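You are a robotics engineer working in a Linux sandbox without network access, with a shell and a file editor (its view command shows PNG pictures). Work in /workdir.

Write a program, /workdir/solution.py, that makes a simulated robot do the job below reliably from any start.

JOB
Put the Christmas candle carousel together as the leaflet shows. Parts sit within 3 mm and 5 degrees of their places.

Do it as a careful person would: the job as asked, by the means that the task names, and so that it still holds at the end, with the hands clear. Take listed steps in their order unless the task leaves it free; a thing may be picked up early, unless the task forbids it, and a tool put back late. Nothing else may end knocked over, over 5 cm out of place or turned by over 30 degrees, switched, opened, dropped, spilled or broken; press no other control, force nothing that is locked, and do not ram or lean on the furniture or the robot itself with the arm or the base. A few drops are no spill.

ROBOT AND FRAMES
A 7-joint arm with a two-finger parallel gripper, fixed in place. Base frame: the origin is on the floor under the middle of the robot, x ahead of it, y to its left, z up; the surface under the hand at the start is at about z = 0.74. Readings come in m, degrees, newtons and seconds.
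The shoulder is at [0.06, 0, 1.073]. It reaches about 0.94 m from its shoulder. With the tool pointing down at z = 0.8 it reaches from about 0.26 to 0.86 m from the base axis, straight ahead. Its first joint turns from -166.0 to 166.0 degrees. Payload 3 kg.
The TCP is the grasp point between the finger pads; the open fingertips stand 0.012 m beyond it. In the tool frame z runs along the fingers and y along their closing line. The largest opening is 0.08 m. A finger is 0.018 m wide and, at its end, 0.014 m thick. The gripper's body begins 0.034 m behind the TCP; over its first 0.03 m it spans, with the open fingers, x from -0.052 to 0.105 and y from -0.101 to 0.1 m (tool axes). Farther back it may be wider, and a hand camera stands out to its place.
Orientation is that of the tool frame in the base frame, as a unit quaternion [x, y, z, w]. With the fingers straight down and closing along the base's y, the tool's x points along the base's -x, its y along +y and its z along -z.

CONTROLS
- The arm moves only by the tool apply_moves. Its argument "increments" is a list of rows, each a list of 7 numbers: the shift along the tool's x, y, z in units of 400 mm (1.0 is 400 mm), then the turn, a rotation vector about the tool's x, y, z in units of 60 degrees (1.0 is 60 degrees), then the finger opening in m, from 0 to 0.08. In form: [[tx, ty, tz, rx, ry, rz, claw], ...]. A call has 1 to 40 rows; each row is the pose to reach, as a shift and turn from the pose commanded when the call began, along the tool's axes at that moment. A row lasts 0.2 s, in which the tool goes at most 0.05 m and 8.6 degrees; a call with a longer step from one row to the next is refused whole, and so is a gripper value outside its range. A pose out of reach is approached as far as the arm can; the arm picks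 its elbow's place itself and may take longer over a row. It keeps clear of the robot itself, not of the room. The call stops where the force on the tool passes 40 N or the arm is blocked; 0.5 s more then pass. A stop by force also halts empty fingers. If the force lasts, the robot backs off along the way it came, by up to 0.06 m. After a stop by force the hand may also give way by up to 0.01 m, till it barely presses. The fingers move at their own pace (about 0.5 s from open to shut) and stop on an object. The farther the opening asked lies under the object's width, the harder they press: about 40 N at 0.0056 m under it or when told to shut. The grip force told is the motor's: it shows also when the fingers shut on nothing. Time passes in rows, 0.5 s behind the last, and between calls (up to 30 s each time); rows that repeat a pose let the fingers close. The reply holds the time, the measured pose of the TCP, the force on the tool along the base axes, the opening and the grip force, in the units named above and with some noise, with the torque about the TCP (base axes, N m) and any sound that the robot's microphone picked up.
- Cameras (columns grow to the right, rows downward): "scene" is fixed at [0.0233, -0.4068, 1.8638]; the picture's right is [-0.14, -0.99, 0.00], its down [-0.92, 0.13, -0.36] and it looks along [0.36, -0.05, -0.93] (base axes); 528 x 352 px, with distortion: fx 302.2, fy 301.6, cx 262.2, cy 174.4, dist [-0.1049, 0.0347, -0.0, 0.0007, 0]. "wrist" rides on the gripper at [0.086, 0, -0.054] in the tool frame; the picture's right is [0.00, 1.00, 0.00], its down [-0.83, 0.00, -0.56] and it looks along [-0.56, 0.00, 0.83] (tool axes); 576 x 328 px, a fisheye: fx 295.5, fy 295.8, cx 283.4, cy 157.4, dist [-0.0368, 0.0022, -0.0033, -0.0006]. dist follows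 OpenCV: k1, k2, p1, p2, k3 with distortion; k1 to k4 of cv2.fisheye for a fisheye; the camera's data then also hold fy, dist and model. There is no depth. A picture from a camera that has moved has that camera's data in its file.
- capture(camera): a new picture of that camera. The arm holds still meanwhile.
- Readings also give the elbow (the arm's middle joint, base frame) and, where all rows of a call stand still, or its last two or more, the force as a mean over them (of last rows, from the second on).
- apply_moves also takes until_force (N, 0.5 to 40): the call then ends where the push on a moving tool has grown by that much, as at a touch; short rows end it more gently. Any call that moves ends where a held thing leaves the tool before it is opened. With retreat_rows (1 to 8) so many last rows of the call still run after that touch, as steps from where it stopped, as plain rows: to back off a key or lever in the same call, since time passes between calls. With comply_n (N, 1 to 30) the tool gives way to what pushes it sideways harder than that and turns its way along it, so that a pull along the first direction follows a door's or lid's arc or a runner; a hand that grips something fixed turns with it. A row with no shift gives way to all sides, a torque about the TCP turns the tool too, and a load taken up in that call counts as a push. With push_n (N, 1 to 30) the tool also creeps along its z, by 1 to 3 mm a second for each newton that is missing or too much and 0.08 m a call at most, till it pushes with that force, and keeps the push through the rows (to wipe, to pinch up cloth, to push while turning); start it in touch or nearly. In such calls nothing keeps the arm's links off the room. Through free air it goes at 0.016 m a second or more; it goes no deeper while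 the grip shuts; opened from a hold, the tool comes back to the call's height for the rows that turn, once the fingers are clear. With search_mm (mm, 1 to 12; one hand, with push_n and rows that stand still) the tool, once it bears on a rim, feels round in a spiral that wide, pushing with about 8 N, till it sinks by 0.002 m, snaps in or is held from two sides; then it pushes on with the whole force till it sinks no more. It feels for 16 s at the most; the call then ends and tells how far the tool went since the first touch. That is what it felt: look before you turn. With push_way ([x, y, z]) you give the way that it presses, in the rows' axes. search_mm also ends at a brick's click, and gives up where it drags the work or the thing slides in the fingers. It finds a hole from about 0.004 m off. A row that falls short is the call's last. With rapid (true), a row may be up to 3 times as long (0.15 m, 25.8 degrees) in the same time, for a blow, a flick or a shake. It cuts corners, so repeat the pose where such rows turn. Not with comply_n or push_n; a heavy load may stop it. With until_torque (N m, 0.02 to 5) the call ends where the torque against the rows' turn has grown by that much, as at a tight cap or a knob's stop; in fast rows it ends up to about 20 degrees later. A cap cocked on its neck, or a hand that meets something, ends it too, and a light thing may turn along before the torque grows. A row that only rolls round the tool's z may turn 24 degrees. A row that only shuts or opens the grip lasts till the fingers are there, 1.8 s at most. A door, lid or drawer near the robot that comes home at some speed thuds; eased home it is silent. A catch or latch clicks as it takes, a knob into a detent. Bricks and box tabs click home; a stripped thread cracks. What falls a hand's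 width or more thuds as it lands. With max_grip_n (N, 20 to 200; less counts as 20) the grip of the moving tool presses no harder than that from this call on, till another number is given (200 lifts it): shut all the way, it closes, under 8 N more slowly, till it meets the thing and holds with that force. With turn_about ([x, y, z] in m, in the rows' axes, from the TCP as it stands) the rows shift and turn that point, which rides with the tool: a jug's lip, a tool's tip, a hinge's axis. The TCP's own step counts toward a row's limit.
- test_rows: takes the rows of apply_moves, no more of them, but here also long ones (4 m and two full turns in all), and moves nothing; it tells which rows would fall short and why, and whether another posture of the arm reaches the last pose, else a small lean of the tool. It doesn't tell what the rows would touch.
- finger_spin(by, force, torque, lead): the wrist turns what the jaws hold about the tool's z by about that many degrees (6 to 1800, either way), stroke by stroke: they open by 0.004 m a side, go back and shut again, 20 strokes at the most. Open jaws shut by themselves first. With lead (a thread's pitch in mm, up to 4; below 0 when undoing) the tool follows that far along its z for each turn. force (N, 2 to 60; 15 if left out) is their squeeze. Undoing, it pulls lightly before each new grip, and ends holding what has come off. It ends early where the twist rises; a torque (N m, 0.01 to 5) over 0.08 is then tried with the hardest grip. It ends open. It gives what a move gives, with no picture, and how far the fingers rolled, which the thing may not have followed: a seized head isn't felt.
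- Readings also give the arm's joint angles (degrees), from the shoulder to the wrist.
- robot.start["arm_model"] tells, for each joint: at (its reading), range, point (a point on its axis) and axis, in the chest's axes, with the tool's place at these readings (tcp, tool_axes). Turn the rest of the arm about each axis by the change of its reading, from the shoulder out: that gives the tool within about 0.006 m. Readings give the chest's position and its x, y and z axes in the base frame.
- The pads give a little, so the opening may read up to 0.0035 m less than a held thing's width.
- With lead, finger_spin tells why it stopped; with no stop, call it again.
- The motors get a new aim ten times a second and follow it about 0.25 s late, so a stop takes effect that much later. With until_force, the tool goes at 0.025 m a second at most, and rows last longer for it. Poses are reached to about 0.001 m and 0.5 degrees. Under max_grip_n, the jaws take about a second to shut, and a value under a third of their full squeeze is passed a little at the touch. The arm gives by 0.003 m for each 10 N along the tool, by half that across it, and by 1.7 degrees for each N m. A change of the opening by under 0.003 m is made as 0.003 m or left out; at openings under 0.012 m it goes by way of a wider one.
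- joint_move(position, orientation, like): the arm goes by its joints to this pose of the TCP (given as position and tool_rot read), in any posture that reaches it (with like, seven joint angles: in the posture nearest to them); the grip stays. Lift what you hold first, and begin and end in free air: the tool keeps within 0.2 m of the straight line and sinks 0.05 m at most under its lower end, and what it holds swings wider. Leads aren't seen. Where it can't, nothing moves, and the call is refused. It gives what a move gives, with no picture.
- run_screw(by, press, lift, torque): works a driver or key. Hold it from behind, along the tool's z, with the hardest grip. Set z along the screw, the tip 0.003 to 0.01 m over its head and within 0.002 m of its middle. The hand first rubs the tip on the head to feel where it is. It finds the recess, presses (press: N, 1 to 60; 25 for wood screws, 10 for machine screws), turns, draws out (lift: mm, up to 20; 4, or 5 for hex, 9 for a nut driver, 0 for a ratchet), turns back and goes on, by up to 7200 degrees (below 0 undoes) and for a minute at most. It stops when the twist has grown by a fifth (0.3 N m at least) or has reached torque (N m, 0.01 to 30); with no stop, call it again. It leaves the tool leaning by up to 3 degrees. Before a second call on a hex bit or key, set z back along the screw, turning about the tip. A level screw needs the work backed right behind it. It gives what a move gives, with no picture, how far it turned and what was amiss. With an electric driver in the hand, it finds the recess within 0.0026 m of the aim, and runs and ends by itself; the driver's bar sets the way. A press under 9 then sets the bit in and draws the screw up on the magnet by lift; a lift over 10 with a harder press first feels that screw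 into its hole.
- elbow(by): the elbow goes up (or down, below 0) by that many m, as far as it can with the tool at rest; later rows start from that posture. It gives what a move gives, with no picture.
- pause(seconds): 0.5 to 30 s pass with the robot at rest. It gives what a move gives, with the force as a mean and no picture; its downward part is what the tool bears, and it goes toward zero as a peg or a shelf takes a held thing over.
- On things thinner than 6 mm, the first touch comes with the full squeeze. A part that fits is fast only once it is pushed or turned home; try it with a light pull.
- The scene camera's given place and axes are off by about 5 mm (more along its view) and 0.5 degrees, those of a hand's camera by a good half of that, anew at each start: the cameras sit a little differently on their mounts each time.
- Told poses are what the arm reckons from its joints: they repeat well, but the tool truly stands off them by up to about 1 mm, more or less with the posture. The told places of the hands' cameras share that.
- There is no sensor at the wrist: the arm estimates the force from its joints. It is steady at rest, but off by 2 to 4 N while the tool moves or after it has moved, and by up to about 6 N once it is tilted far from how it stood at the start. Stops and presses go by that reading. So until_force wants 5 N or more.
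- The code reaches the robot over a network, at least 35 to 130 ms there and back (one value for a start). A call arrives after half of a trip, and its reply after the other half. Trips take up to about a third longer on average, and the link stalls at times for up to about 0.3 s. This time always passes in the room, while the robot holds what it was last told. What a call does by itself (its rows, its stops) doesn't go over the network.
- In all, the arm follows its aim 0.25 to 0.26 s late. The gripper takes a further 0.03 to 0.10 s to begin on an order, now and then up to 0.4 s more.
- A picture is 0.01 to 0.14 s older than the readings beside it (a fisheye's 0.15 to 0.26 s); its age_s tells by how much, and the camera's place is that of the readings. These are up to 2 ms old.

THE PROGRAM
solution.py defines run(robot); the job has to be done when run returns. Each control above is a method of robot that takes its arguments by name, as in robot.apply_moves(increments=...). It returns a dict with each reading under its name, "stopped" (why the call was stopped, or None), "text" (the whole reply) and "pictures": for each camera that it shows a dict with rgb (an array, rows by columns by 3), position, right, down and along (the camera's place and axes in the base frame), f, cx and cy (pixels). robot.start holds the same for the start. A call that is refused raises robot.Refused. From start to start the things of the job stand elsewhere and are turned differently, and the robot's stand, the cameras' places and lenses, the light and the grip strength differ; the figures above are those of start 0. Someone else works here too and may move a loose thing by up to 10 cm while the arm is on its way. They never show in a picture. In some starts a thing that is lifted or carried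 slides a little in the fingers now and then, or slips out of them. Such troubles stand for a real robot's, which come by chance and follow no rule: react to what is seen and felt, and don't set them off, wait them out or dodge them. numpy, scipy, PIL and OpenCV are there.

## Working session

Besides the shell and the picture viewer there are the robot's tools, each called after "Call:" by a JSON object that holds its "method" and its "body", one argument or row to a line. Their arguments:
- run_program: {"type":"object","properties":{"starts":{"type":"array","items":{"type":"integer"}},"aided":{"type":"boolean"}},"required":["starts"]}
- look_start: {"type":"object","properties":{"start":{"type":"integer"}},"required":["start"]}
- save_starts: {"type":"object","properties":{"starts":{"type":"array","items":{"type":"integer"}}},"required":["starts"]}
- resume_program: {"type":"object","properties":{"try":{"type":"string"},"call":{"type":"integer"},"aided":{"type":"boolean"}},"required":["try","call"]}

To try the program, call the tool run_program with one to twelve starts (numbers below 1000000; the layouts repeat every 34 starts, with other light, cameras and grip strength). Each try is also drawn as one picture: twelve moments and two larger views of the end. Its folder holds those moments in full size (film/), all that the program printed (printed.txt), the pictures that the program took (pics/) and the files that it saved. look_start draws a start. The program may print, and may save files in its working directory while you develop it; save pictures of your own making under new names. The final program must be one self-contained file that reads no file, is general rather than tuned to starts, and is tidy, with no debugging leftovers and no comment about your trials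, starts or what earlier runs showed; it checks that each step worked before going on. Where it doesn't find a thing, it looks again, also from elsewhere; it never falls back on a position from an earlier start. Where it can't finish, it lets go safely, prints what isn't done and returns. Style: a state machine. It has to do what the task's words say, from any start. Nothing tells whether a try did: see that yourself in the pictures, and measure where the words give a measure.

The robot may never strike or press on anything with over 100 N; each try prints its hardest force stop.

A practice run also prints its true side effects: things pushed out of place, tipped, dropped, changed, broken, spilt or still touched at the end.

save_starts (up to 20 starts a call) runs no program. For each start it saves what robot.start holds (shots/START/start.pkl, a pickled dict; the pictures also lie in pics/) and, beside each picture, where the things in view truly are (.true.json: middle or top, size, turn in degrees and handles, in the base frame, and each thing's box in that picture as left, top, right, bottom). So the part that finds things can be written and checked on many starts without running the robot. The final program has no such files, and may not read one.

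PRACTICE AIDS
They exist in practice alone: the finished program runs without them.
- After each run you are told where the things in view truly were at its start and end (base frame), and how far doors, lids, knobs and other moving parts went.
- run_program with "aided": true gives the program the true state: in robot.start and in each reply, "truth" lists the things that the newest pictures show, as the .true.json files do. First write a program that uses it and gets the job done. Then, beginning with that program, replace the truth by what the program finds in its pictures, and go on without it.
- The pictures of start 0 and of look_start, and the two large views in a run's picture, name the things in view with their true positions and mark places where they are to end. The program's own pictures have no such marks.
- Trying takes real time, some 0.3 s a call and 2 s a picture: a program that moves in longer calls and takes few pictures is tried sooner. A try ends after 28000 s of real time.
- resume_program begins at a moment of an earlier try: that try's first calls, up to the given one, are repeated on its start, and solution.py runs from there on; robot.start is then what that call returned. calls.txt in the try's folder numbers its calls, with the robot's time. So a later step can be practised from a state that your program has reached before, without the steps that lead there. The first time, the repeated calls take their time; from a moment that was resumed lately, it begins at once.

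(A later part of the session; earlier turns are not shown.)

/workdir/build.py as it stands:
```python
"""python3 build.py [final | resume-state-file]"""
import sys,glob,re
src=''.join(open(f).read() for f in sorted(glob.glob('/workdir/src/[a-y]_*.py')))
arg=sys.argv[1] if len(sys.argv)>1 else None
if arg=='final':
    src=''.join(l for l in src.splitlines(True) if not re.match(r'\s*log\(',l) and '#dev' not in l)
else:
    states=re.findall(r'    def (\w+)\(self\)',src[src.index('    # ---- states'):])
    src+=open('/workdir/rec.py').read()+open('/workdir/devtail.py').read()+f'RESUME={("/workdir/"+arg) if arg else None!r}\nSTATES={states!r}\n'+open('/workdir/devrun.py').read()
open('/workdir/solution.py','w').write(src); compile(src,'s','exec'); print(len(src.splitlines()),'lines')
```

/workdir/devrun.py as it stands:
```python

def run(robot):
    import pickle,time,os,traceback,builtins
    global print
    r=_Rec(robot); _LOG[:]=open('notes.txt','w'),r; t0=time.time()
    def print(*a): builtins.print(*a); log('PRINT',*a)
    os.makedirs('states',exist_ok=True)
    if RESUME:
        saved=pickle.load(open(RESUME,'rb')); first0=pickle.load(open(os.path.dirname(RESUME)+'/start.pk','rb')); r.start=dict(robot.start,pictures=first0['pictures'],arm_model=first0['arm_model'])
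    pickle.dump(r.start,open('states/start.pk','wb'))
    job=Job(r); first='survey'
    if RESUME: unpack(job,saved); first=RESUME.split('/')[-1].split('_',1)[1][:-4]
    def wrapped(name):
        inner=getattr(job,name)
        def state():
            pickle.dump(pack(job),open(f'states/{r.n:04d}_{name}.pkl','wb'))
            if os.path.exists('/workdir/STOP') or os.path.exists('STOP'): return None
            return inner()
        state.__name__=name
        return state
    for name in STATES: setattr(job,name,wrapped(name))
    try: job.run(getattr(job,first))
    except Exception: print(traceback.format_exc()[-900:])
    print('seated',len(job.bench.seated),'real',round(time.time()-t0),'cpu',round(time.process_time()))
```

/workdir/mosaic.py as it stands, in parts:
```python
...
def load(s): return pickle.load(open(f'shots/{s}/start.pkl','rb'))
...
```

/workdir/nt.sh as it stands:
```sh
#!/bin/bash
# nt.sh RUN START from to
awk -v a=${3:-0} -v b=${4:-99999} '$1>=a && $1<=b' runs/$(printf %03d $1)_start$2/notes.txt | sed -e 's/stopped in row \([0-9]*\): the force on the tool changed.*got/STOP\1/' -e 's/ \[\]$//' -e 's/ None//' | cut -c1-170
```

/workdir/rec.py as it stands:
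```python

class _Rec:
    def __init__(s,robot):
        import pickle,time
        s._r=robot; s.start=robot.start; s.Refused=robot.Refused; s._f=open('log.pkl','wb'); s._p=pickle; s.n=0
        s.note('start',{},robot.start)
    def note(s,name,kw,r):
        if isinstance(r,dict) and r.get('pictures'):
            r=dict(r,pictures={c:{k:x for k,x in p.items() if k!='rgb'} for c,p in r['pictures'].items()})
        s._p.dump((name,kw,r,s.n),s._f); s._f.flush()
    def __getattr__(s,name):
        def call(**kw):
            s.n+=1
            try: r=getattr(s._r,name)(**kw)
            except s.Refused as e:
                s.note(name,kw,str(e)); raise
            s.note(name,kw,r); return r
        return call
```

```bash
cd /workdir && python3 - <<'E'
import json,glob,numpy as np
out=[]
for s in range(34):
    t=json.load(open(glob.glob(f'shots/{s}/pics/*scene*.true.json')[0]))['things']
    R=lambda o:round(float(np.hypot(*(np.array(o['centre'][:2])-(.06,0)))),2)
    b=[R(o) for o in t if 'base' in o['name']]
    f=max(t,key=R); n=min(t,key=R)
    out.append(f"{s}:{b} {f['name'].split()[-1][:5]} {R(f)} {n['name'].split()[-1][:4]} {R(n)}")
print(' | '.join(out))
E
```

```text
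0:[0.6] figur 0.82 hub 0.43 | 1:[0.4] figur 0.73 base 0.4 | 2:[0.5] vane 0.72 figu 0.35 | 3:[0.49] post 0.66 turn 0.31 | 4:[0.65] post 0.82 vane 0.5 | 5:[0.5] figur 0.77 turn 0.47 | 6:[0.57] figur 0.84 hub 0.37 | 7:[0.66] figur 0.85 turn 0.5 | 8:[0.43] vane 0.73 hub 0.28 | 9:[0.53] figur 0.69 hub 0.3 | 10:[0.49] figur 0.78 figu 0.41 | 11:[0.55] post 0.78 figu 0.37 | 12:[0.6] figur 0.89 figu 0.49 | 13:[0.64] vane 0.76 figu 0.35 | 14:[0.56] vane 0.74 turn 0.39 | 15:[0.55] post 0.77 hub 0.37 | 16:[0.46] post 0.73 hub 0.27 | 17:[0.55] vane 0.85 hub 0.36 | 18:[0.53] figur 0.79 hub 0.35 | 19:[0.57] figur 0.76 figu 0.37 | 20:[0.59] figur 0.88 turn 0.5 | 21:[0.49] figur 0.77 hub 0.34 | 22:[0.54] vane 0.83 hub 0.32 | 23:[0.5] figur 0.75 turn 0.34 | 24:[0.66] figur 0.85 hub 0.43 | 25:[0.77] vane 0.89 cros 0.55 | 26:[0.56] figur 0.81 hub 0.39 | 27:[0.49] vane 0.81 figu 0.36 | 28:[0.7] post 0.84 vane 0.48 | 29:[0.49] vane 0.85 turn 0.42 | 30:[0.5] figur 0.74 hub 0.33 | 31:[0.53] vane 0.79 hub 0.36 | 32:[0.51] figur 0.73 hub 0.36 | 33:[0.64] figur 0.87 hub 0.46
```

```bash
cd /workdir && python3 build.py
```

```text
1831 lines
```

Call:
{"method": "run_program", "body": {
  "starts": [8,15,3,1]
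}}

```text
start 8: the program ran to its end; ended at 755 s after 511 calls; force stops 0; side effects: none; picture: runs/015_start8/film.png
truly, at the start (base frame, m): carousel base middle [0.49, -0.019, 0.777], turned -97.0 degrees; carousel turntable middle [0.407, -0.24, 0.814], turned 89.0 degrees; snowman figure middle [0.571, -0.401, 0.766], turned 154.0 degrees; carol singer figure middle [0.398, -0.346, 0.769], turned 43.0 degrees; carol singer figure middle [0.425, -0.48, 0.769], turned 11.0 degrees; carousel post middle [0.638, -0.188, 0.805], turned -97.0 degrees; small candle middle [0.583, -0.181, 0.782], turned -97.0 degrees; carousel post middle [0.632, -0.238, 0.805], turned -97.0 degrees; small candle middle [0.576, -0.231, 0.782], turned -97.0 degrees; carousel post middle [0.626, -0.288, 0.805], turned -97.0 degrees; small candle middle [0.57, -0.281, 0.782], turned -97.0 degrees; carousel post middle [0.619, -0.337, 0.805], turned -97.0 degrees; small candle middle [0.564, -0.33, 0.782], turned -97.0 degrees; carousel cross middle [0.357, 0.355, 0.745], turned -92.0 degrees; fan hub middle [0.321, -0.1, 0.751], turned 47.0 degrees; fan vane middle [0.603, 0.485, 0.747], turned -162.0 degrees
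truly, at the end (base frame, m): carousel base middle [0.49, -0.019, 0.777], turned -97.0 degrees; carousel turntable middle [0.407, -0.24, 0.814], turned 89.0 degrees; snowman figure middle [0.571, -0.401, 0.766], turned 154.0 degrees; carol singer figure middle [0.398, -0.346, 0.769], turned 43.0 degrees; carol singer figure middle [0.425, -0.48, 0.769], turned 11.0 degrees; carousel post middle [0.638, -0.188, 0.805], turned -97.0 degrees; small candle middle [0.583, -0.181, 0.782], turned -97.0 degrees; carousel post middle [0.632, -0.238, 0.805], turned -97.0 degrees; small candle middle [0.576, -0.231, 0.782], turned -97.0 degrees; carousel post middle [0.626, -0.288, 0.805], turned -97.0 degrees; small candle middle [0.57, -0.281, 0.782], turned -97.0 degrees; carousel post middle [0.619, -0.337, 0.805], turned -97.0 degrees; small candle middle [0.564, -0.33, 0.782], turned -97.0 degrees; carousel cross middle [0.357, 0.355, 0.745], turned -92.0 degrees; fan hub middle [0.321, -0.1, 0.751], turned 47.0 degrees; fan vane middle [0.603, 0.485, 0.747], turned -162.0 degrees
Not done: 1 x turntable on the base
Not done: 3 x singer or snowman on the turntable
Not done: 4 x post on the base
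Not done: 1 x cross on the base
Not done: 4 x candle on the base
Not done: 1 x hub on the turntable
Not done: 6 x vane on the hub
seated 0 real 744 cpu 229

start 15: the program ran to its end; ended at 1914 s after 1169 calls; force stops 0; side effects: none; picture: runs/015_start15/film.png
truly, at the start (base frame, m): carousel base middle [0.484, 0.343, 0.777], turned -45.0 degrees; carousel turntable middle [0.535, 0.139, 0.814], turned 71.0 degrees; snowman figure middle [0.449, 0.065, 0.766], turned -21.0 degrees; carol singer figure middle [0.652, 0.046, 0.769], turned -59.0 degrees; carol singer figure middle [0.77, 0.011, 0.769], turned -156.0 degrees; carousel post middle [0.709, 0.278, 0.805], turned -48.0 degrees; small candle middle [0.667, 0.241, 0.782], turned -48.0 degrees; carousel post middle [0.742, 0.241, 0.805], turned -48.0 degrees; small candle middle [0.701, 0.204, 0.782], turned -48.0 degrees; carousel post middle [0.776, 0.204, 0.805], turned -48.0 degrees; small candle middle [0.734, 0.166, 0.782], turned -48.0 degrees; carousel post middle [0.809, 0.167, 0.805], turned -48.0 degrees; small candle middle [0.768, 0.129, 0.782], turned -48.0 degrees; carousel cross middle [0.091, 0.592, 0.745], turned -53.0 degrees; fan hub middle [0.38, 0.192, 0.751], turned -172.0 degrees; fan vane middle [0.324, 0.716, 0.753], turned -61.0 degrees
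truly, at the end (base frame, m): carousel base middle [0.484, 0.343, 0.777], turned -45.0 degrees; carousel turntable middle [0.484, 0.343, 0.836], turned 14.0 degrees; snowman figure middle [0.491, 0.313, 0.794], turned -159.0 degrees; carol singer figure middle [0.455, 0.351, 0.797], turned 97.0 degrees; carol singer figure middle [0.506, 0.363, 0.797], turned -34.0 degrees; carousel post middle [0.422, 0.343, 0.817], turned 140.0 degrees; small candle middle [0.426, 0.402, 0.794], turned 46.0 degrees; carousel post middle [0.485, 0.281, 0.817], turned -100.0 degrees; small candle middle [0.425, 0.284, 0.794], turned -176.0 degrees; carousel post middle [0.485, 0.405, 0.817], turned 75.0 degrees; small candle middle [0.543, 0.402, 0.794], turned 8.0 degrees; carousel post middle [0.547, 0.343, 0.817], turned -8.0 degrees; small candle middle [0.582, 0.066, 0.751], turned 45.0 degrees; carousel cross middle [0.484, 0.343, 0.868], turned -135.0 degrees; fan hub middle [0.484, 0.343, 0.908], turned 162.0 degrees; fan vane middle [0.324, 0.716, 0.753], turned -61.0 degrees
align: the snowman or its seat has turned
align: the snowman or its seat has turned
align: the snowman or its seat has turned
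align: the snowman or its seat has turned
align: the turntable is not where it was
release: the post does not sit
align: the vane or its seat has turned
align: the vane or its seat has turned
choose: there is no way to handle the singer
choose: there is no way to handle the singer
choose: there is no way to handle the singer
choose: there is no way to handle the turntable
choose: there is no way to handle the singer
choose: there is no way to handle the singer
choose: there is no way to handle the singer
Not done: 3 x singer or snowman on the turntable
Not done: 2 x candle on the base
Not done: 6 x vane on the hub
seated 9 real 2057 cpu 344

start 3: the program ran to its end; ended at 1569 s after 939 calls; force stops 0; side effects: none; picture: runs/015_start3/film.png
truly, at the start (base frame, m): carousel base middle [0.413, 0.346, 0.777], turned -37.0 degrees; carousel turntable middle [0.312, 0.186, 0.814], turned 53.0 degrees; snowman figure middle [0.517, 0.004, 0.766], turned -9.0 degrees; carol singer figure middle [0.539, 0.113, 0.769], turned 92.0 degrees; carol singer figure middle [0.707, 0.031, 0.769], turned -134.0 degrees; carousel post middle [0.588, 0.287, 0.805], turned -44.0 degrees; small candle middle [0.55, 0.247, 0.782], turned -44.0 degrees; carousel post middle [0.625, 0.252, 0.805], turned -44.0 degrees; small candle middle [0.586, 0.212, 0.782], turned -44.0 degrees; carousel post middle [0.661, 0.218, 0.805], turned -44.0 degrees; small candle middle [0.622, 0.177, 0.782], turned -44.0 degrees; carousel post middle [0.697, 0.183, 0.805], turned -44.0 degrees; small candle middle [0.658, 0.143, 0.782], turned -44.0 degrees; carousel cross middle [0.111, 0.495, 0.745], turned -44.0 degrees; fan hub middle [0.236, 0.419, 0.751], turned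 -13.0 degrees; fan vane middle [-0.029, 0.584, 0.747], turned 61.0 degrees
truly, at the end (base frame, m): carousel base middle [0.413, 0.346, 0.777], turned -37.0 degrees; carousel turntable middle [0.413, 0.347, 0.836], turned -82.0 degrees; snowman figure middle [0.383, 0.342, 0.794], turned -123.0 degrees; carol singer figure middle [0.424, 0.375, 0.797], turned -128.0 degrees; carousel post middle [0.352, 0.338, 0.817], turned 89.0 degrees; small candle middle [0.55, 0.247, 0.782], turned -44.0 degrees; carousel post middle [0.421, 0.285, 0.817], turned -77.0 degrees; small candle middle [0.586, 0.212, 0.782], turned -44.0 degrees; carousel post middle [0.405, 0.408, 0.817], turned 53.0 degrees; small candle middle [0.622, 0.177, 0.782], turned -44.0 degrees; carousel post middle [0.475, 0.355, 0.817], turned 7.0 degrees; small candle middle [0.135, 0.506, 0.776], turned 61.0 degrees; carousel cross middle [0.413, 0.347, 0.868], turned -127.0 degrees; fan hub middle [0.236, 0.419, 0.751], turned -13.0 degrees; fan vane middle [-0.029, 0.584, 0.747], turned 61.0 degrees; fan vane middle [0.003, 0.463, 0.747], turned -53.0 degrees
align: the singer or its seat has turned
push: the candle does not go in
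choose: there is no way to handle the singer
choose: there is no way to handle the singer
choose: there is no way to handle the singer
choose: there is no way to handle the singer
choose: there is no way to handle the turntable
choose: there is no way to handle the singer
choose: there is no way to handle the singer
choose: there is no way to handle the singer
Not done: 3 x singer or snowman on the turntable
Not done: 4 x candle on the base
Not done: 1 x hub on the turntable
Not done: 6 x vane on the hub
seated 6 real 1679 cpu 330

start 1: the program ran to its end; ended at 1556 s after 974 calls; force stops 0; side effects: none; picture: runs/015_start1/film.png
truly, at the start (base frame, m): carousel base middle [0.351, 0.281, 0.777], turned -46.0 degrees; carousel turntable middle [0.725, 0.03, 0.814], turned -8.0 degrees; snowman figure middle [0.763, 0.206, 0.766], turned -141.0 degrees; carol singer figure middle [0.536, 0.111, 0.769], turned 160.0 degrees; carol singer figure middle [0.483, 0.131, 0.769], turned 127.0 degrees; carousel post middle [0.605, 0.291, 0.805], turned -50.0 degrees; small candle middle [0.562, 0.254, 0.782], turned -50.0 degrees; carousel post middle [0.637, 0.252, 0.805], turned -50.0 degrees; small candle middle [0.594, 0.216, 0.782], turned -50.0 degrees; carousel post middle [0.669, 0.214, 0.805], turned -50.0 degrees; small candle middle [0.626, 0.178, 0.782], turned -50.0 degrees; carousel post middle [0.702, 0.176, 0.805], turned -50.0 degrees; small candle middle [0.659, 0.14, 0.782], turned -50.0 degrees; carousel cross middle [0.062, 0.609, 0.745], turned -149.0 degrees; fan hub middle [0.242, 0.5, 0.751], turned -40.0 degrees; fan vane middle [0.097, 0.47, 0.747], turned -159.0 degrees
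truly, at the end (base frame, m): carousel base middle [0.351, 0.281, 0.777], turned -46.0 degrees; carousel turntable middle [0.351, 0.28, 0.836], turned -106.0 degrees; snowman figure middle [0.372, 0.301, 0.794], turned -51.0 degrees; carol singer figure middle [0.322, 0.289, 0.797], turned 17.0 degrees; carol singer figure middle [0.358, 0.251, 0.797], turned 89.0 degrees; carousel post middle [0.35, 0.219, 0.817], turned -106.0 degrees; small candle middle [0.562, 0.254, 0.782], turned -50.0 degrees; carousel post middle [0.289, 0.281, 0.817], turned -11.0 degrees; small candle middle [0.594, 0.216, 0.782], turned -50.0 degrees; carousel post middle [0.413, 0.28, 0.817], turned 2.0 degrees; small candle middle [0.411, 0.339, 0.794], turned 12.0 degrees; carousel post middle [0.352, 0.343, 0.817], turned 25.0 degrees; small candle middle [0.41, 0.221, 0.794], turned -71.0 degrees; carousel cross middle [0.351, 0.281, 0.868], turned 134.0 degrees; fan hub middle [0.242, 0.5, 0.751], turned -40.0 degrees; fan vane middle [0.097, 0.47, 0.747], turned -159.0 degrees
align: the singer or its seat has turned
align: the singer or its seat has turned
align: the singer or its seat has turned
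align: the singer or its seat has turned
Not done: 2 x candle on the base
Not done: 1 x hub on the turntable
Not done: 6 x vane on the hub
seated 11 real 1607 cpu 337
```

```bash
cd /workdir; bash nt.sh 15 8 0 56 | grep -v "turn costs"; echo; bash nt.sh 15 3 37 175 | grep -v "turn costs"
```

```text
29 survey 24 [83.74 -0.96 -53.53] 0.83
29 PLAN turntable [0.406 -0.240 0.815] 0.10 seat [0.00 0.00 122.00] lean -0.00 roll 0.00 [-35 -7 -0 152 0 35 -4] [-2 -8 0 149 -0 39 5]
35 locate turntable [1.12 0.09 -0.97] [0.26 0.12 76.32] 0.79
35 PLAN turntable [0.408 -0.240 0.814] 0.10 seat [0.00 0.00 122.00] lean -0.00 roll 0.00 [-35 -6 -0 151 0 35 10] [-2 -8 -0 149 -0 39 -25]
41 locate turntable [0.35 -0.14 -0.27] [0.31 -0.11 120.08] 0.77
41 PLAN turntable [0.408 -0.240 0.813] 0.10 seat [0.00 0.00 122.00] lean -0.00 roll 0.00 [-35 -6 -0 151 0 35 10] [-2 -8 -0 149 -0 39 -25]
47 locate turntable [-0.84 0.22 1.32] [0.19 -0.09 163.79] 0.95
47 PLAN turntable [0.407 -0.240 0.815] 0.10 seat [0.00 0.00 122.00] lean -0.00 roll 0.00 [-35 -7 -0 152 0 35 -4] [-2 -8 0 149 -0 39 5]
53 locate turntable [-0.21 -0.02 -0.20] [0.15 0.09 119.84] 0.94
53 PLAN turntable [0.407 -0.240 0.815] 0.10 seat [0.00 0.00 122.00] lean -0.00 roll 0.00 [-35 -7 -0 152 0 35 -4] [-2 -8 0 149 -0 39 5]

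38 locate vane [0.03 0.18 -0.37] [-0.22 -0.19 -0.24] 0.85
39 grasp 39.80 [-0.48 0.23 -1.64] [0.41 0.46 0.57] [-2.06 -0.51 1.83]
42 hold [0.43 1.28 -0.15] [0.37 -0.03 0.38] [0.63 0.84 0.84 0.00] foot [0.32 1.17 -0.05] 39.80
47 hold [0.33 0.19 -0.22] [-0.03 -0.38 -0.04] [0.82 0.84 0.84 0.00] foot [0.21 0.19 -0.21] 39.80
49 lower 6 [-0.43 0.30 1.63] [-1.10 -0.60 1.30] True
58 locate base [0.39 -2.06 -0.03] [-0.29 0.26 0.25] 0.72
58 locate leaflet [-0.65 -1.63 -0.19] [0.08 -0.05 -0.04] 0.86
58 locate post rack [-0.90 -1.19 -0.06] [-0.32 -0.13 -0.28] 0.94
58 locate post [-0.89 -2.17 1.42] [-0.04 0.02 1.56] 0.90
58 locate post [-0.28 -2.50 1.08] [-0.05 0.24 0.07] 0.89
58 locate post [-0.55 -2.49 2.35] [0.197 0.005 1.123] 0.87
58 locate post [-0.75 -2.35 1.50] [-0.08 0.13 7.72] 0.86
58 locate candle [-0.81 -1.91 0.68] [-0.05 -0.02 -0.00] 0.91
58 locate candle [-1.00 -2.90 4.40] [0.06 -0.02 0.01] 0.89
58 locate candle [-0.41 -3.37 2.33] [-0.35 -0.13 -0.00] 0.90
58 locate candle [-0.56 -2.53 1.77] [-0.05 0.21 -0.00] 0.91
58 locate singer [-0.17 -1.34 0.47] [-0.03 -0.07 0.16] 0.92
58 locate singer [-0.55 -1.69 0.71] [0.11 0.08 -0.06] 0.92
58 locate snowman [-0.09 -1.36 0.76] [-0.07 -0.09 0.00] 0.93
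58 missing {'vane': 1}
58 found [(array([ 0.61274239, -0.05184561,  0.75021718]), array([-40.,   9.,  -3.]))]
58 PLAN vane [0.197 0.313 0.751] 1.72 TABLE [15.20 -6.42 20.38] lean 25.00 roll 0.00 [60 2 7 159 38 26 13] [20 6 -1 152 -4 34 -98]
64 locate vane [-0.17 -0.40 -1.81] [0.36 -1.55 -0.84] 0.85
68 locate vane [-0.13 -0.00 0.36] [1.20 -0.83 0.13] 0.85
69 grasp 39.80 [0.39 0.80 -1.98] [0.26 0.02 -0.16] [-2.86 -1.70 1.55]
72 hold [-0.14 0.12 -0.05] [0.73 0.52 0.06] [0.59 0.81 0.81 0.00] foot [0.02 -0.12 0.11] 39.80
77 hold [0.34 0.20 -0.08] [0.06 -0.46 -0.01] [0.77 0.79 0.78 0.00] foot [0.18 0.18 -0.04] 39.80
79 lower 6 [0.14 0.13 1.25] [-2.50 -2.40 3.20] False
88 locate base [0.33 1.06 -0.58] [0.27 -0.35 -0.22] 0.71
88 locate leaflet [0.05 -0.11 -0.01] [0.03 0.04 0.07] 0.91
88 locate vane rack [0.34 0.38 -2.63] [0.07 0.24 0.11] 0.92
88 locate post rack [1.41 0.85 -1.25] [-0.34 0.28 0.08] 0.92
88 locate turntable [0.57 -0.80 -0.17] [0.18 -0.46 -68.57] 0.72
88 locate hub [-0.20 0.25 -2.83] [0.02 -0.12 119.88] 0.95
88 locate cross [-0.77 0.85 -2.54] [0.21 0.05 -0.13] 0.94
88 locate post [-0.27 0.84 -0.06] [0.22 0.10 0.00] 0.75
88 locate post [0.74 1.41 -0.75] [-0.00 -0.12 -0.00] 0.87
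88 locate post [-0.62 -0.27 0.18] [-0.10 0.05 -0.00] 0.92
88 locate post [0.09 0.25 0.02] [0.01 -0.03 0.00] 0.85
88 locate candle [3.82 0.72 -1.21] [-0.01 -0.04 0.00] 0.88
88 locate candle [1.66 2.01 -2.03] [0.63 0.03 -0.02] 0.81
88 locate candle [0.88 2.39 -1.42] [0.52 -0.19 -0.00] 0.89
88 locate candle [1.31 1.88 -1.70] [-0.00 -0.30 -0.00] 0.88
88 locate singer [1.00 0.44 -0.83] [0.10 0.04 0.05] 0.92
88 locate singer [2.39 0.31 -1.89] [-0.08 0.24 0.06] 0.91
88 locate snowman [0.91 0.24 -1.95] [0.11 0.08 0.01] 0.79
88 locate vane [0.04 -0.20 -1.09] [0.68 1.02 -0.14] 0.91
88 locate vane [0.85 -0.94 -0.19] [0.60 0.27 -0.26] 0.82
88 locate vane [0.36 -0.85 -0.49] [0.10 0.41 0.25] 0.89
88 locate vane [0.18 0.15 -1.36] [2.39 2.84 -0.47] 0.83
88 locate vane [0.74 -0.05 -0.74] [-0.23 -0.37 0.07] 0.77
88 missing {'vane': 1}
88 found [(array([0.43196192, 0.12775115, 0.7490654 ]), array([-40.,   9.,  27.]))]
88 PLAN vane [0.432 0.128 0.749] 1.42 TABLE [15.20 -6.42 20.38] lean 25.00 roll 0.00 [27 5 -5 155 -27 31 -72] [20 6 -1 152 -4 34 -98]
93 locate vane [0.06 1.33 0.37] [1.42 -0.01 -0.26] 0.93
97 locate vane [-0.06 -0.06 -0.18] [-0.25 0.39 0.09] 0.89
98 grasp 39.80 [0.33 0.33 -1.11] [0.57 0.17 0.25] [-0.63 -1.56 -0.35]
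101 hold [0.97 0.14 -0.78] [0.52 0.02 -0.11] [0.67 0.89 0.89 0.00] foot [1.00 -0.04 -0.65] 39.80
106 hold [0.00 -0.00 0.00] [-0.00 0.00 -0.00] [0.85 0.84 0.85 0.00] foot [0.00 -0.00 -0.00] 39.80
108 lower 6 [0.60 0.38 1.40] [-2.00 -0.90 1.00] True
117 locate base [0.022 -0.469 0.818] [-0.13 0.09 -0.00] 0.73
117 locate leaflet [0.07 0.15 0.02] [0.00 0.00 -0.09] 0.91
117 locate vane rack [0.36 -0.60 -0.05] [-0.10 -0.20 -0.08] 0.93
117 locate post rack [-0.472 -0.439 0.972] [-0.05 -0.03 -0.05] 0.92
117 locate turntable [0.132 -0.273 0.799] [0.96 0.11 -174.19] 0.91
117 locate hub [0.57 -1.27 1.53] [-0.12 -0.11 59.86] 0.93
117 locate cross [0.27 -0.47 -0.08] [0.01 -0.06 0.06] 0.94
117 locate post [-9.56 -0.23 -1.11] [-0.08 0.01 0.01] 0.77
117 locate post [-0.649 -0.601 1.168] [-0.12 -0.05 -0.05] 0.88
117 locate post [-0.35 0.07 0.16] [0.04 -0.02 -0.00] 0.92
117 locate post [0.26 0.52 0.10] [0.22 0.21 0.00] 0.82
117 locate candle [0.80 -0.34 -0.48] [0.09 -0.02 0.00] 0.89
117 locate candle [-0.35 -0.21 0.51] [-0.33 0.00 0.02] 0.82
117 locate candle [-0.504 -0.437 0.739] [-0.06 0.09 -0.01] 0.89
117 locate candle [-0.81 -0.47 0.26] [-0.42 0.12 -0.00] 0.91
117 locate singer [-0.387 -0.012 0.850] [-0.10 0.04 -0.03] 0.90
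117 locate singer [-0.759 0.174 0.799] [0.02 -0.00 0.09] 0.91
117 locate snowman [-0.224 0.224 1.000] [0.07 -0.26 0.02] 0.77
117 locate vane [-1.86 1.94 -2.45] [0.17 0.27 -0.57] 0.92
117 locate vane [0.18 -0.30 -0.24] [0.13 -0.04 -0.05] 0.83
117 locate vane [0.24 0.07 -0.48] [-0.17 0.14 -0.01] 0.90
117 locate vane [0.02 -2.31 1.91] [-0.51 0.06 0.33] 0.85
117 locate vane [-0.84 0.38 1.30] [-1.04 0.09 0.31] 0.76
117 missing {'vane': 1}
117 found [(array([0.43219229, 0.12707372, 0.7504214 ]), array([-40.,   9.,  27.]))]
117 PLAN vane [0.432 0.127 0.750] 1.40 TABLE [15.20 -6.42 20.38] lean 25.00 roll 0.00 [27 4 -5 155 -26 31 -72] [20 6 -1 152 -4 34 -98]
122 locate vane [0.43 1.47 -1.16] [1.31 0.18 -0.25] 0.90
126 locate vane [0.09 -0.12 0.37] [0.21 0.64 0.09] 0.92
127 grasp 39.80 [-0.10 0.70 -1.94] [0.44 0.01 -0.12] [-0.67 -0.51 1.78]
130 hold [0.26 0.23 -0.21] [0.62 0.11 -0.01] [0.71 0.91 0.91 0.00] foot [0.30 0.02 -0.06] 39.80
135 hold [-0.30 0.10 0.14] [0.09 0.17 0.20] [0.82 0.83 0.84 0.00] foot [-0.30 0.08 0.16] 39.80
137 lower 6 [0.25 -0.25 1.27] [-3.00 -1.40 6.90] False
146 locate base [-0.29 -0.15 0.06] [-0.07 -0.17 0.02] 0.70
146 locate leaflet [-0.96 0.04 -0.10] [-0.02 -0.02 0.12] 0.92
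146 locate vane rack [-0.38 0.16 -0.53] [0.04 -0.15 -0.07] 0.93
146 locate post rack [-0.16 -0.01 0.03] [-0.23 0.00 0.06] 0.90
146 locate turntable [-0.13 -0.20 -0.40] [-0.74 -0.26 119.94] 0.89
146 locate hub [-0.27 0.19 -0.85] [-0.01 -0.15 120.40] 0.92
146 locate cross [-0.01 -0.10 -0.41] [-0.03 0.04 0.01] 0.95
146 locate post [2.04 -0.03 -2.42] [-0.09 -0.02 0.00] 0.71
146 locate post [-0.45 -0.01 0.28] [0.05 0.10 -0.00] 0.83
146 locate post [-0.34 0.00 -0.08] [0.03 0.02 0.00] 0.93
146 locate post [-0.26 0.11 -0.36] [-0.07 -0.12 -0.00] 0.87
146 locate candle [0.08 0.10 -0.00] [0.01 -0.01 -0.00] 0.89
146 locate candle [-0.04 0.05 -0.69] [-0.03 -0.04 0.00] 0.84
146 locate candle [-0.33 -0.03 0.44] [-0.13 0.06 -0.00] 0.88
146 locate candle [-0.01 0.19 -0.05] [0.23 0.06 0.00] 0.88
146 locate singer [0.01 0.12 -0.00] [-0.03 0.03 -0.01] 0.89
146 locate singer [0.28 0.11 -0.19] [0.07 0.05 0.07] 0.90
146 locate snowman [0.03 -0.08 -0.28] [0.00 0.25 0.01] 0.79
146 locate vane [-0.20 -0.14 -0.74] [0.06 -0.36 -0.12] 0.93
146 locate vane [0.31 -0.47 -0.16] [-0.42 -0.01 0.13] 0.83
146 locate vane [-0.12 2.11 -2.34] [0.04 -0.07 -0.10] 0.88
146 locate vane [-0.45 -0.29 -0.03] [0.96 0.93 -0.36] 0.87
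146 locate vane [0.33 0.22 0.03] [1.19 0.41 -0.43] 0.80
146 missing {'vane': 1}
146 found [(array([0.43292525, 0.12601171, 0.74994872]), array([-40.,   9.,  27.]))]
146 PLAN vane [0.433 0.126 0.750] 1.42 TABLE [15.20 -6.42 20.38] lean 25.00 roll 0.00 [27 5 -5 155 -27 31 -72] [20 6 -1 152 -4 34 -98]
151 locate vane [0.37 1.49 -0.40] [1.70 0.60 -0.23] 0.92
155 locate vane [0.07 -0.11 0.30] [-0.11 0.50 0.21] 0.92
156 grasp 39.80 [0.13 0.82 -2.24] [0.49 0.01 -0.19] [-0.730 -0.810 0.800]
159 hold [0.16 0.22 -0.04] [0.69 -0.11 -0.04] [0.71 0.92 0.92 0.00] foot [0.13 -0.01 0.15] 39.80
164 hold [-0.30 0.11 0.18] [0.08 0.07 0.17] [0.83 0.84 0.84 0.00] foot [-0.32 0.09 0.20] 39.80
166 lower 6 [0.82 -0.15 1.54] [-2.00 -1.50 1.10] True
175 locate base [0.40 0.31 -0.45] [0.09 0.23 0.08] 0.74
175 locate leaflet [1.74 0.16 0.20] [0.01 0.03 0.10] 0.92
175 locate vane rack [-0.12 -0.44 0.36] [-0.04 0.34 0.34] 0.94
175 locate post rack [0.34 0.30 0.10] [0.60 -0.04 0.11] 0.96
175 locate turntable [0.63 0.11 0.41] [-0.54 0.10 120.03] 0.94
175 locate hub [-0.02 0.36 -0.33] [-0.11 0.05 59.88] 0.95
175 locate cross [-0.71 -0.14 0.21] [0.03 0.06 0.01] 0.95
175 locate post [-0.55 -0.08 -0.29] [0.10 0.01 0.00] 0.77
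175 locate post [1.73 0.75 -1.61] [-0.09 -0.08 0.00] 0.91
175 locate post [1.71 0.52 0.08] [-0.08 -0.10 0.00] 0.88
175 locate post [1.50 0.18 0.10] [-0.06 -0.03 0.01] 0.86
175 locate candle [-0.59 0.25 -0.05] [-0.16 0.03 -0.00] 0.90
175 locate candle [1.29 0.17 0.11] [0.06 0.15 0.02] 0.85
175 locate candle [1.33 0.41 -0.91] [0.25 -0.05 0.00] 0.89
175 locate candle [1.14 0.20 0.01] [-0.11 -0.05 0.00] 0.91
175 locate singer [0.66 -0.21 -0.46] [0.07 -0.04 0.00] 0.91
175 locate singer [1.16 -0.18 -0.48] [-0.09 -0.06 0.02] 0.93
175 locate snowman [0.54 -0.00 0.26] [-0.11 -0.00 -0.00] 0.80
175 locate vane [-0.90 -0.10 0.40] [-0.10 0.23 0.22] 0.93
175 locate vane [-0.99 0.10 0.20] [0.22 0.27 -0.10] 0.83
175 locate vane [-0.47 0.31 -0.36] [-0.28 -0.82 0.17] 0.90
175 locate vane [0.32 2.54 -2.46] [-1.39 -1.47 0.55] 0.86
175 locate vane [0.99 -0.39 -0.77] [-1.01 -0.53 0.52] 0.78
175 missing {'vane': 1}
175 found [(array([0.43335647, 0.12687561, 0.74927834]), array([-40.,   9.,  27.]))]
175 PLAN vane [0.433 0.127 0.749] 1.42 TABLE [15.20 -6.42 20.38] lean 25.00 roll 0.00 [27 5 -5 154 -27 31 -72] [20 6 -1 152 -4 34 -98]
```

```bash
cd /workdir && wc -l src/*.py && cat src/a_head.py src/b_shape.py src/c_parts.py
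```

```text
   97 src/a_head.py
  152 src/b_shape.py
  101 src/c_parts.py
  133 src/d_view.py
  172 src/e_fit.py
  190 src/f_find.py
  147 src/f_kit.py
  154 src/g_arm.py
  265 src/h_plan.py
  353 src/i_job.py
 1764 total
"""Builds the Christmas candle carousel in the order of its leaflet."""
import functools
import itertools
from collections import namedtuple
from dataclasses import dataclass

import cv2
import numpy as np
from numpy.linalg import inv as inverse
from scipy.spatial import KDTree
from scipy.spatial.transform import Rotation

MM = 0.001
X, Y, Z = np.eye(3)
TABLE = 0.74


# ---------------------------------------------------------------- poses (4 x 4 matrices)

def unit(v):
    v = np.asarray(v, float)
    return v / (np.linalg.norm(v, axis=-1, keepdims=True) + 1e-12)


def spin(vector):
    return Rotation.from_rotvec(vector).as_matrix()


def turn(axis, degrees):
    return spin(unit(axis) * np.radians(degrees))


def spin_of(matrix):
    return Rotation.from_matrix(matrix[:3, :3]).as_rotvec()


def pose(position=(0, 0, 0), axes=np.eye(3)):
    result = np.eye(4)
    result[:3, :3], result[:3, 3] = axes, position
    return result


def place(frame, points):
    return np.asarray(points, float) @ frame[:3, :3].T + frame[:3, 3]


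def local(frame, points):
    return (np.asarray(points, float) - frame[:3, 3]) @ frame[:3, :3]


def shifted(frame, shift):
    return pose(frame[:3, 3] + shift, frame[:3, :3])


def turned_about(frame, point, axes):
    return pose(point + axes @ (frame[:3, 3] - point), axes @ frame[:3, :3])


def twist(vector):
    return pose(vector[:3], spin(vector[3:]))


def between(first, second, share):
    return pose(first[:3, 3] + share * (second[:3, 3] - first[:3, 3]),
                first[:3, :3] @ spin(share * spin_of(inverse(first) @ second)))


def apart(first, second):
    """Distance in m and angle in degrees between two poses."""
    step = inverse(first) @ second
    return np.linalg.norm(step[:3, 3]), np.degrees(np.linalg.norm(spin_of(step)))


def heading(vector):
    return np.degrees(np.arctan2(vector[1], vector[0]))


def toward(degrees):
    return np.array([np.cos(np.radians(degrees)), np.sin(np.radians(degrees)), 0.0])


def wrap(degrees, period=360.0):
    return (degrees + period / 2) % period - period / 2


def angle(first, second):
    return np.degrees(np.arccos(np.clip(unit(first) @ unit(second), -1, 1)))


def swing(first, second):
    """The shortest rotation that takes one direction to another."""
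    axis = np.cross(first, second)
    if np.linalg.norm(axis) < 1e-9:
        axis = np.cross(first, (0.3, 0.5, 0.8))
    return turn(axis, angle(first, second))


# ---------------------------------------------------------------- shapes

GREEN, WOOD, BROWN, RED, BLUE, WHITE, BLACK, BRASS, HOLE, STEEL, TOP, OTHER, HAND = range(13)
FIRM = (1e-4,) * 6
SLACK_UNITS = np.repeat([MM, np.radians(1)], 3)


class Shape:
    """A union of upright cone sections and convex prisms. Sizes are given in mm."""

    def __init__(self, spacing=1.2):
        self.spacing = spacing * MM
        self.cones = np.zeros((0, 7))
        self.prisms = []
        self.points = np.zeros((0, 3))
        self.tangents = np.zeros((0, 3))

    def _shares(self, length, least=1):
        count = max(least, int(length / self.spacing + 0.437))
        return (np.arange(count)[:, None] + 0.5) / count

    def _edge(self, points, tangents):
        self.points = np.vstack([self.points, points])
        self.tangents = np.vstack([self.tangents, np.broadcast_to(tangents, points.shape)])

    def lathe(self, colour, profile, at=(0, 0)):
        """Adds a turned piece with a profile of (radius, height) pairs."""
        profile, (x, y) = np.array(profile, float) * MM, np.array(at[:2], float) * MM
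        for (r0, z0), (r1, z1) in zip(profile, profile[1:]):
            if z1 > z0:
                self.cones = np.vstack([self.cones, [x, y, z0, z1, r0, r1, colour]])
        for radius, z in profile:
            a = 2 * np.pi * self._shares(2 * np.pi * min(radius, 0.04), 6)
            self._edge(np.hstack([x + radius * np.cos(a), y + radius * np.sin(a), z + 0 * a]),
                       np.hstack([-np.sin(a), np.cos(a), 0 * a]))
        return self

    def prism(self, colour, outline, low, high, frame=np.eye(4)):
        """Adds a prism over a convex, anticlockwise outline."""
        flat = np.column_stack([np.array(outline, float), np.zeros(len(outline))]) * MM
        bottom, top = place(frame, flat + low * MM * Z), place(frame, flat + high * MM * Z)
        up = frame[:3, 2]
        normals = np.vstack([unit(np.cross(np.roll(top, -1, 0) - top, up)), up, -up])
        self.prisms.append((normals, np.sum(normals * np.vstack([top, top[0], bottom[0]]), 1), colour))
        for starts, ends in ((bottom, np.roll(bottom, -1, 0)), (top, np.roll(top, -1, 0)), (bottom, top)):
            for a, b in zip(starts, ends):
                self._edge(a + self._shares(np.linalg.norm(b - a)) * (b - a), unit(b - a))
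        return self

    def box(self, colour, xs, ys, zs, frame=np.eye(4)):
        return self.prism(colour, [(xs[0], ys[0]), (xs[1], ys[0]), (xs[1], ys[1]), (xs[0], ys[1])], *zs, frame)

    def done(self):
        self.low, self.high = self.points.min(0), self.points.max(0)
        self.centre = (self.low + self.high) / 2
        self.radius = np.linalg.norm(self.points - self.centre, axis=1).max() + self.spacing
        return self

    def outline(self, eye):
        """Points and tangents of all edges, and of the cones' flanks as seen from the eye."""
        points, tangents = [self.points], [self.tangents]
        for x, y, z0, z1, r0, r1, _ in self.cones:
            reach = (r0 + (r1 - r0) * (eye[2] - z0) / (z1 - z0)) / (np.hypot(eye[0] - x, eye[1] - y) + 1e-9)
            for side in (-1, 1):
                a = np.arctan2(eye[1] - y, eye[0] - x) + side * np.arccos(min(1, max(-1, reach)))
                start = np.array([x + r0 * np.cos(a), y + r0 * np.sin(a), z0])
                step = np.array([(r1 - r0) * np.cos(a), (r1 - r0) * np.sin(a), z1 - z0])
                length = np.hypot(r1 - r0, z1 - z0)
                points.append(start + self._shares(length) * step)
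                tangents.append(np.broadcast_to(step / length, points[-1].shape))
        return np.vstack(points), np.vstack(tangents)

    def cast(self, eye, rays):
        """Distance to the first hit along each ray, and the colour there."""
        depths, colours = [], []
        if len(self.cones):
            x, y, z0, z1, r0, r1, colour = self.cones.T[:, :, None]
            dx, dy, dz = rays.T + 1e-12
            slope = (r1 - r0) / (z1 - z0)
            ex, ey, er = eye[0] - x, eye[1] - y, r0 + slope * (eye[2] - z0)
            a = dx * dx + dy * dy - (slope * dz) ** 2
            b = ex * dx + ey * dy - er * slope * dz
            square = b * b - a * (ex * ex + ey * ey - er * er)
            root = np.sqrt(np.maximum(square, 0))
            enter, leave = (-b - root) / a, (-b + root) / a
            widening = slope * dz > 0
            enter = np.where((a < 0) & ~widening, -np.inf, enter)
            leave = np.where((a < 0) & widening, np.inf, leave)
            t0, t1 = (z0 - eye[2]) / dz, (z1 - eye[2]) / dz
            enter, leave = np.maximum(enter, np.minimum(t0, t1)), np.minimum(leave, np.maximum(t0, t1))
            depths.extend(np.where((square > 0) & (enter < leave) & (enter > 0), enter, np.inf))
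            colours.extend(colour[:, 0])
        for normals, offsets, colour in self.prisms:
            speed = normals @ rays.T + 1e-12
            t = (offsets - normals @ eye)[:, None] / speed
            enter, leave = np.where(speed < 0, t, -np.inf).max(0), np.where(speed > 0, t, np.inf).min(0)
            depths.append(np.where((enter < leave) & (enter > 0), enter, np.inf))
            colours.append(colour)
        depths = np.array(depths)
        return depths.min(0), np.array(colours, int)[depths.argmin(0)]

    def distance(self, points):
        """A lower bound on each point's distance from the shape (negative inside), and the nearest colour."""
        x, y, z0, z1, r0, r1, colour = self.cones.T[:, :, None]
        share = np.clip((points[:, 2] - z0) / (z1 - z0), 0, 1)
        side = np.hypot(points[:, 0] - x, points[:, 1] - y) - r0 - (r1 - r0) * share
        end = np.maximum(z0 - points[:, 2], points[:, 2] - z1)
        gaps, colours = list(np.where((side > 0) & (end > 0), np.hypot(side, end), np.maximum(side, end))), list(colour[:, 0])
        for normals, offsets, colour in self.prisms:
            gaps.append((normals @ points.T - offsets[:, None]).max(0))
            colours.append(colour)
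        return np.min(gaps, 0), np.array(colours, int)[np.argmin(gaps, 0)]


class Body:
    """A shape at a pose. It may be off by `slack`: mm along and degrees about the axes of `anchor`."""

    def __init__(self, name, shape, frame, slack=FIRM):
        self.name, self.shape = name, shape
        self.expect(frame, slack)

    def expect(self, frame, slack, anchor=None):
        self.pose, self.slack = frame, slack
        self.anchor = inverse(frame) @ (pose(self.centre) if anchor is None else anchor)

    def nudged(self, frame, move):
        """That pose of the body after a move of its anchor."""
        return frame @ self.anchor @ move @ inverse(self.anchor)

    @property
    def position(self):
        return self.pose[:3, 3]

    @property
    def centre(self):
        return place(self.pose, self.shape.centre)


def cast(bodies, eye, rays):
    """Depth, colour and index of the body that each ray meets first."""
    depth, colour, index = np.full(len(rays), np.inf), np.full(len(rays), GREEN), np.full(len(rays), -1)
    for number, body in enumerate(bodies):
        offset = body.centre - eye
        along = rays @ offset
        near = np.flatnonzero((offset @ offset - along ** 2 < body.shape.radius ** 2) & (along > -body.shape.radius))
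        if len(near):
            hit, paint = body.shape.cast(local(body.pose, eye), rays[near] @ body.pose[:3, :3])
            first = hit < depth[near]
            depth[near[first]], colour[near[first]], index[near[first]] = hit[first], paint[first], number
    return depth, colour, index


# ---------------------------------------------------------------- the kit and the hand

def ring(radius, count, first=0.0, height=0.0):
    """Frames spread round a circle, each with its x axis pointing outward; sizes in mm."""
    return [pose((radius * toward(a) + height * Z) * MM, turn(Z, a)) for a in first + np.arange(count) * 360 / count]


def base_shape():
    shape = Shape().lathe(BROWN, [(95.4, 0), (101.7, 3.9), (101.7, 12.2), (100.7, 14), (97.8, 18)])
    shape.lathe(BRASS, [(11.9, 18), (11.9, 22)]).lathe(STEEL, [(3, 22), (3, 74.2)])
    for a in range(0, 360, 90):
        shape.lathe(WOOD, [(3.9, 18), (3.9, 32.6), (3.2, 33.6)], 62 * toward(a))
        shape.lathe(BRASS, [(13.8, 18), (13.8, 20.2), (10.45, 20.2), (10.45, 32.8)], 83 * toward(a + 45))
    return shape.done()


def turntable_shape():
    shape = Shape().lathe(WOOD, [(44.6, 0), (44.6, 6), (8, 6), (8, 133.7), (3.85, 133.7), (3.85, 148), (3, 149)])
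    for a in range(0, 360, 120):
        shape.lathe(BROWN, [(2.8, 6), (2.8, 15.4)], 30 * toward(a))
    return shape.done()


def snowman_shape():
    shape = Shape().lathe(WHITE, [(12, 0), (12, 18), (9, 23), (6, 26), (6.8, 30), (8.7, 35), (7, 41.9)])
    return shape.lathe(BLACK, [(8.9, 41.9), (8.9, 44), (5.7, 44), (5.7, 53)]).done()


def singer_shape():
    shape = Shape().lathe(BLUE, [(11.8, 0), (11.8, 12.2), (6.9, 34), (4, 37)])
    shape.lathe(OTHER, [(4, 37), (6.5, 41), (7, 44), (6.5, 46.5)])
    return shape.lathe(BLUE, [(7.6, 46), (7.6, 48.5), (0.6, 59.5)]).done()


def post_shape():
    return Shape().lathe(WOOD, [(9.8, 0), (9.8, 19), (6.6, 23), (8.8, 31), (7, 42), (7, 86), (8.6, 94), (5.5, 100),
                                (8.9, 101.2), (8.9, 105.2), (3.9, 105.2), (3.9, 118), (3.1, 119)]).done()


def candle_shape():
    return Shape().lathe(RED, [(6.8, 0), (6.8, 65.4), (2.6, 72)]).done()


def cross_shape():
    shape = Shape().lathe(BROWN, [(20, 0), (20, 9.9)]).lathe(HOLE, [(9.3, 9.9), (9.3, 9.95)])
    shape.box(BROWN, (-62, 62), (-6.5, 6.5), (0, 9.9)).box(BROWN, (-6.5, 6.5), (-62, 62), (0, 9.9))
    for a in range(0, 360, 90):
        shape.lathe(BROWN, [(12, 0), (12, 9.9)], 62 * toward(a)).lathe(HOLE, [(4.45, 9.9), (4.45, 9.95)], 62 * toward(a))
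    return shape.done()


def hub_shape():
    shape = Shape().lathe(RED, [(26, 0), (26.9, 1), (26.9, 22), (26, 23)]).lathe(HOLE, [(4.1, 23), (4.1, 23.05)])
    for frame in ring(17.5, 6):
        shape.box(HOLE, (-5.1, 5.1), (-2.6, 2.6), (23, 23.05), frame)
    return shape.done()


BLADE = pose((0, 0, 6.6 * MM), turn(X, 25))


def vane_shape():
    shape = Shape().box(WOOD, (-4.8, 4.8), (-2.35, 2.35), (-16.1, 13.4)).box(WOOD, (4.8, 11.8), (-2.35, 2.35), (0, 13.4))
    block = [(-5, 0.2), (5, 0.2), (5.8, 1), (5.8, 12.6), (5, 13.4), (-5, 13.4), (-5.8, 12.6), (-5.8, 1)]
    shape.prism(WOOD, block, 11.8, 35.1, pose(axes=np.array([Y, Z, X]).T))
    shape.box(TOP, (-4.6, 11.8), (-2.35, 2.35), (13.4, 13.45)).box(TOP, (11.8, 34.9), (-5, 5), (13.4, 13.45))
    half = [(35.1, 8.2), (82.3, 21.1), (87.1, 20.4), (97.9, 13.1), (99.8, 9)]
    return shape.prism(WOOD, [(x, -y) for x, y in half] + half[::-1], -1.15, 1.15, BLADE).done()


def vane_rack_shape():
    shape = Shape(2.5).box(BROWN, (-19.7, 29.8), (-159.7, 159.7), (0, 22.8)).box(BROWN, (-19, 39.9), (-159.7, 159.7), (0, 7.5))
    for y in np.arange(-135, 136, 54):
        shape.box(HOLE, (-5.4, 5.4), (y - 2.9, y + 2.9), (22.8, 22.85))
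    return shape.done()


def post_rack_shape():
    return Shape(2.5).box(BROWN, (-99.5, 99.5), (-77, 22), (0, 6)).box(BROWN, (-99.5, 99.5), (-77, -33), (0, 18)).done()


def leaflet_shape():
    return Shape(6).prism(WHITE, [(0, 0), (300, 0), (150, 260)], -211, 211, pose(axes=turn(X, 90))).done()


def fingers_shape(opening, margin):
    """What the wrist camera sees of the hand."""
    shape = Shape(20).box(HAND, (-22, 19 + margin), (-105, 105), (-80, -34 + margin))
    inner, outer = opening / MM / 2 - margin, opening / MM / 2 + margin
    pad = [(inner, 10 + margin), (inner, -10 - margin), (outer + 15, -10 - margin), (outer + 14, 10 + margin)]
    stem = [(inner + 7, 0), (inner + 7, -10), (inner + 17, -34), (outer + 29, -34), (outer + 26, -24), (outer + 15, 0)]
    for side, outline in itertools.product((1, -1), (pad, stem)):
        shape.prism(HAND, outline, -9.5 - margin, 9.5 + margin, pose(axes=np.array([side * Y, Z, side * X]).T))
    return shape.done()


SHAPES = {"leaflet": leaflet_shape(), "base": base_shape(), "vane rack": vane_rack_shape(), "post rack": post_rack_shape(), "turntable": turntable_shape(),
          "hub": hub_shape(), "cross": cross_shape(), "post": post_shape(), "candle": candle_shape(),
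          "singer": singer_shape(), "snowman": snowman_shape(), "vane": vane_shape()}
```

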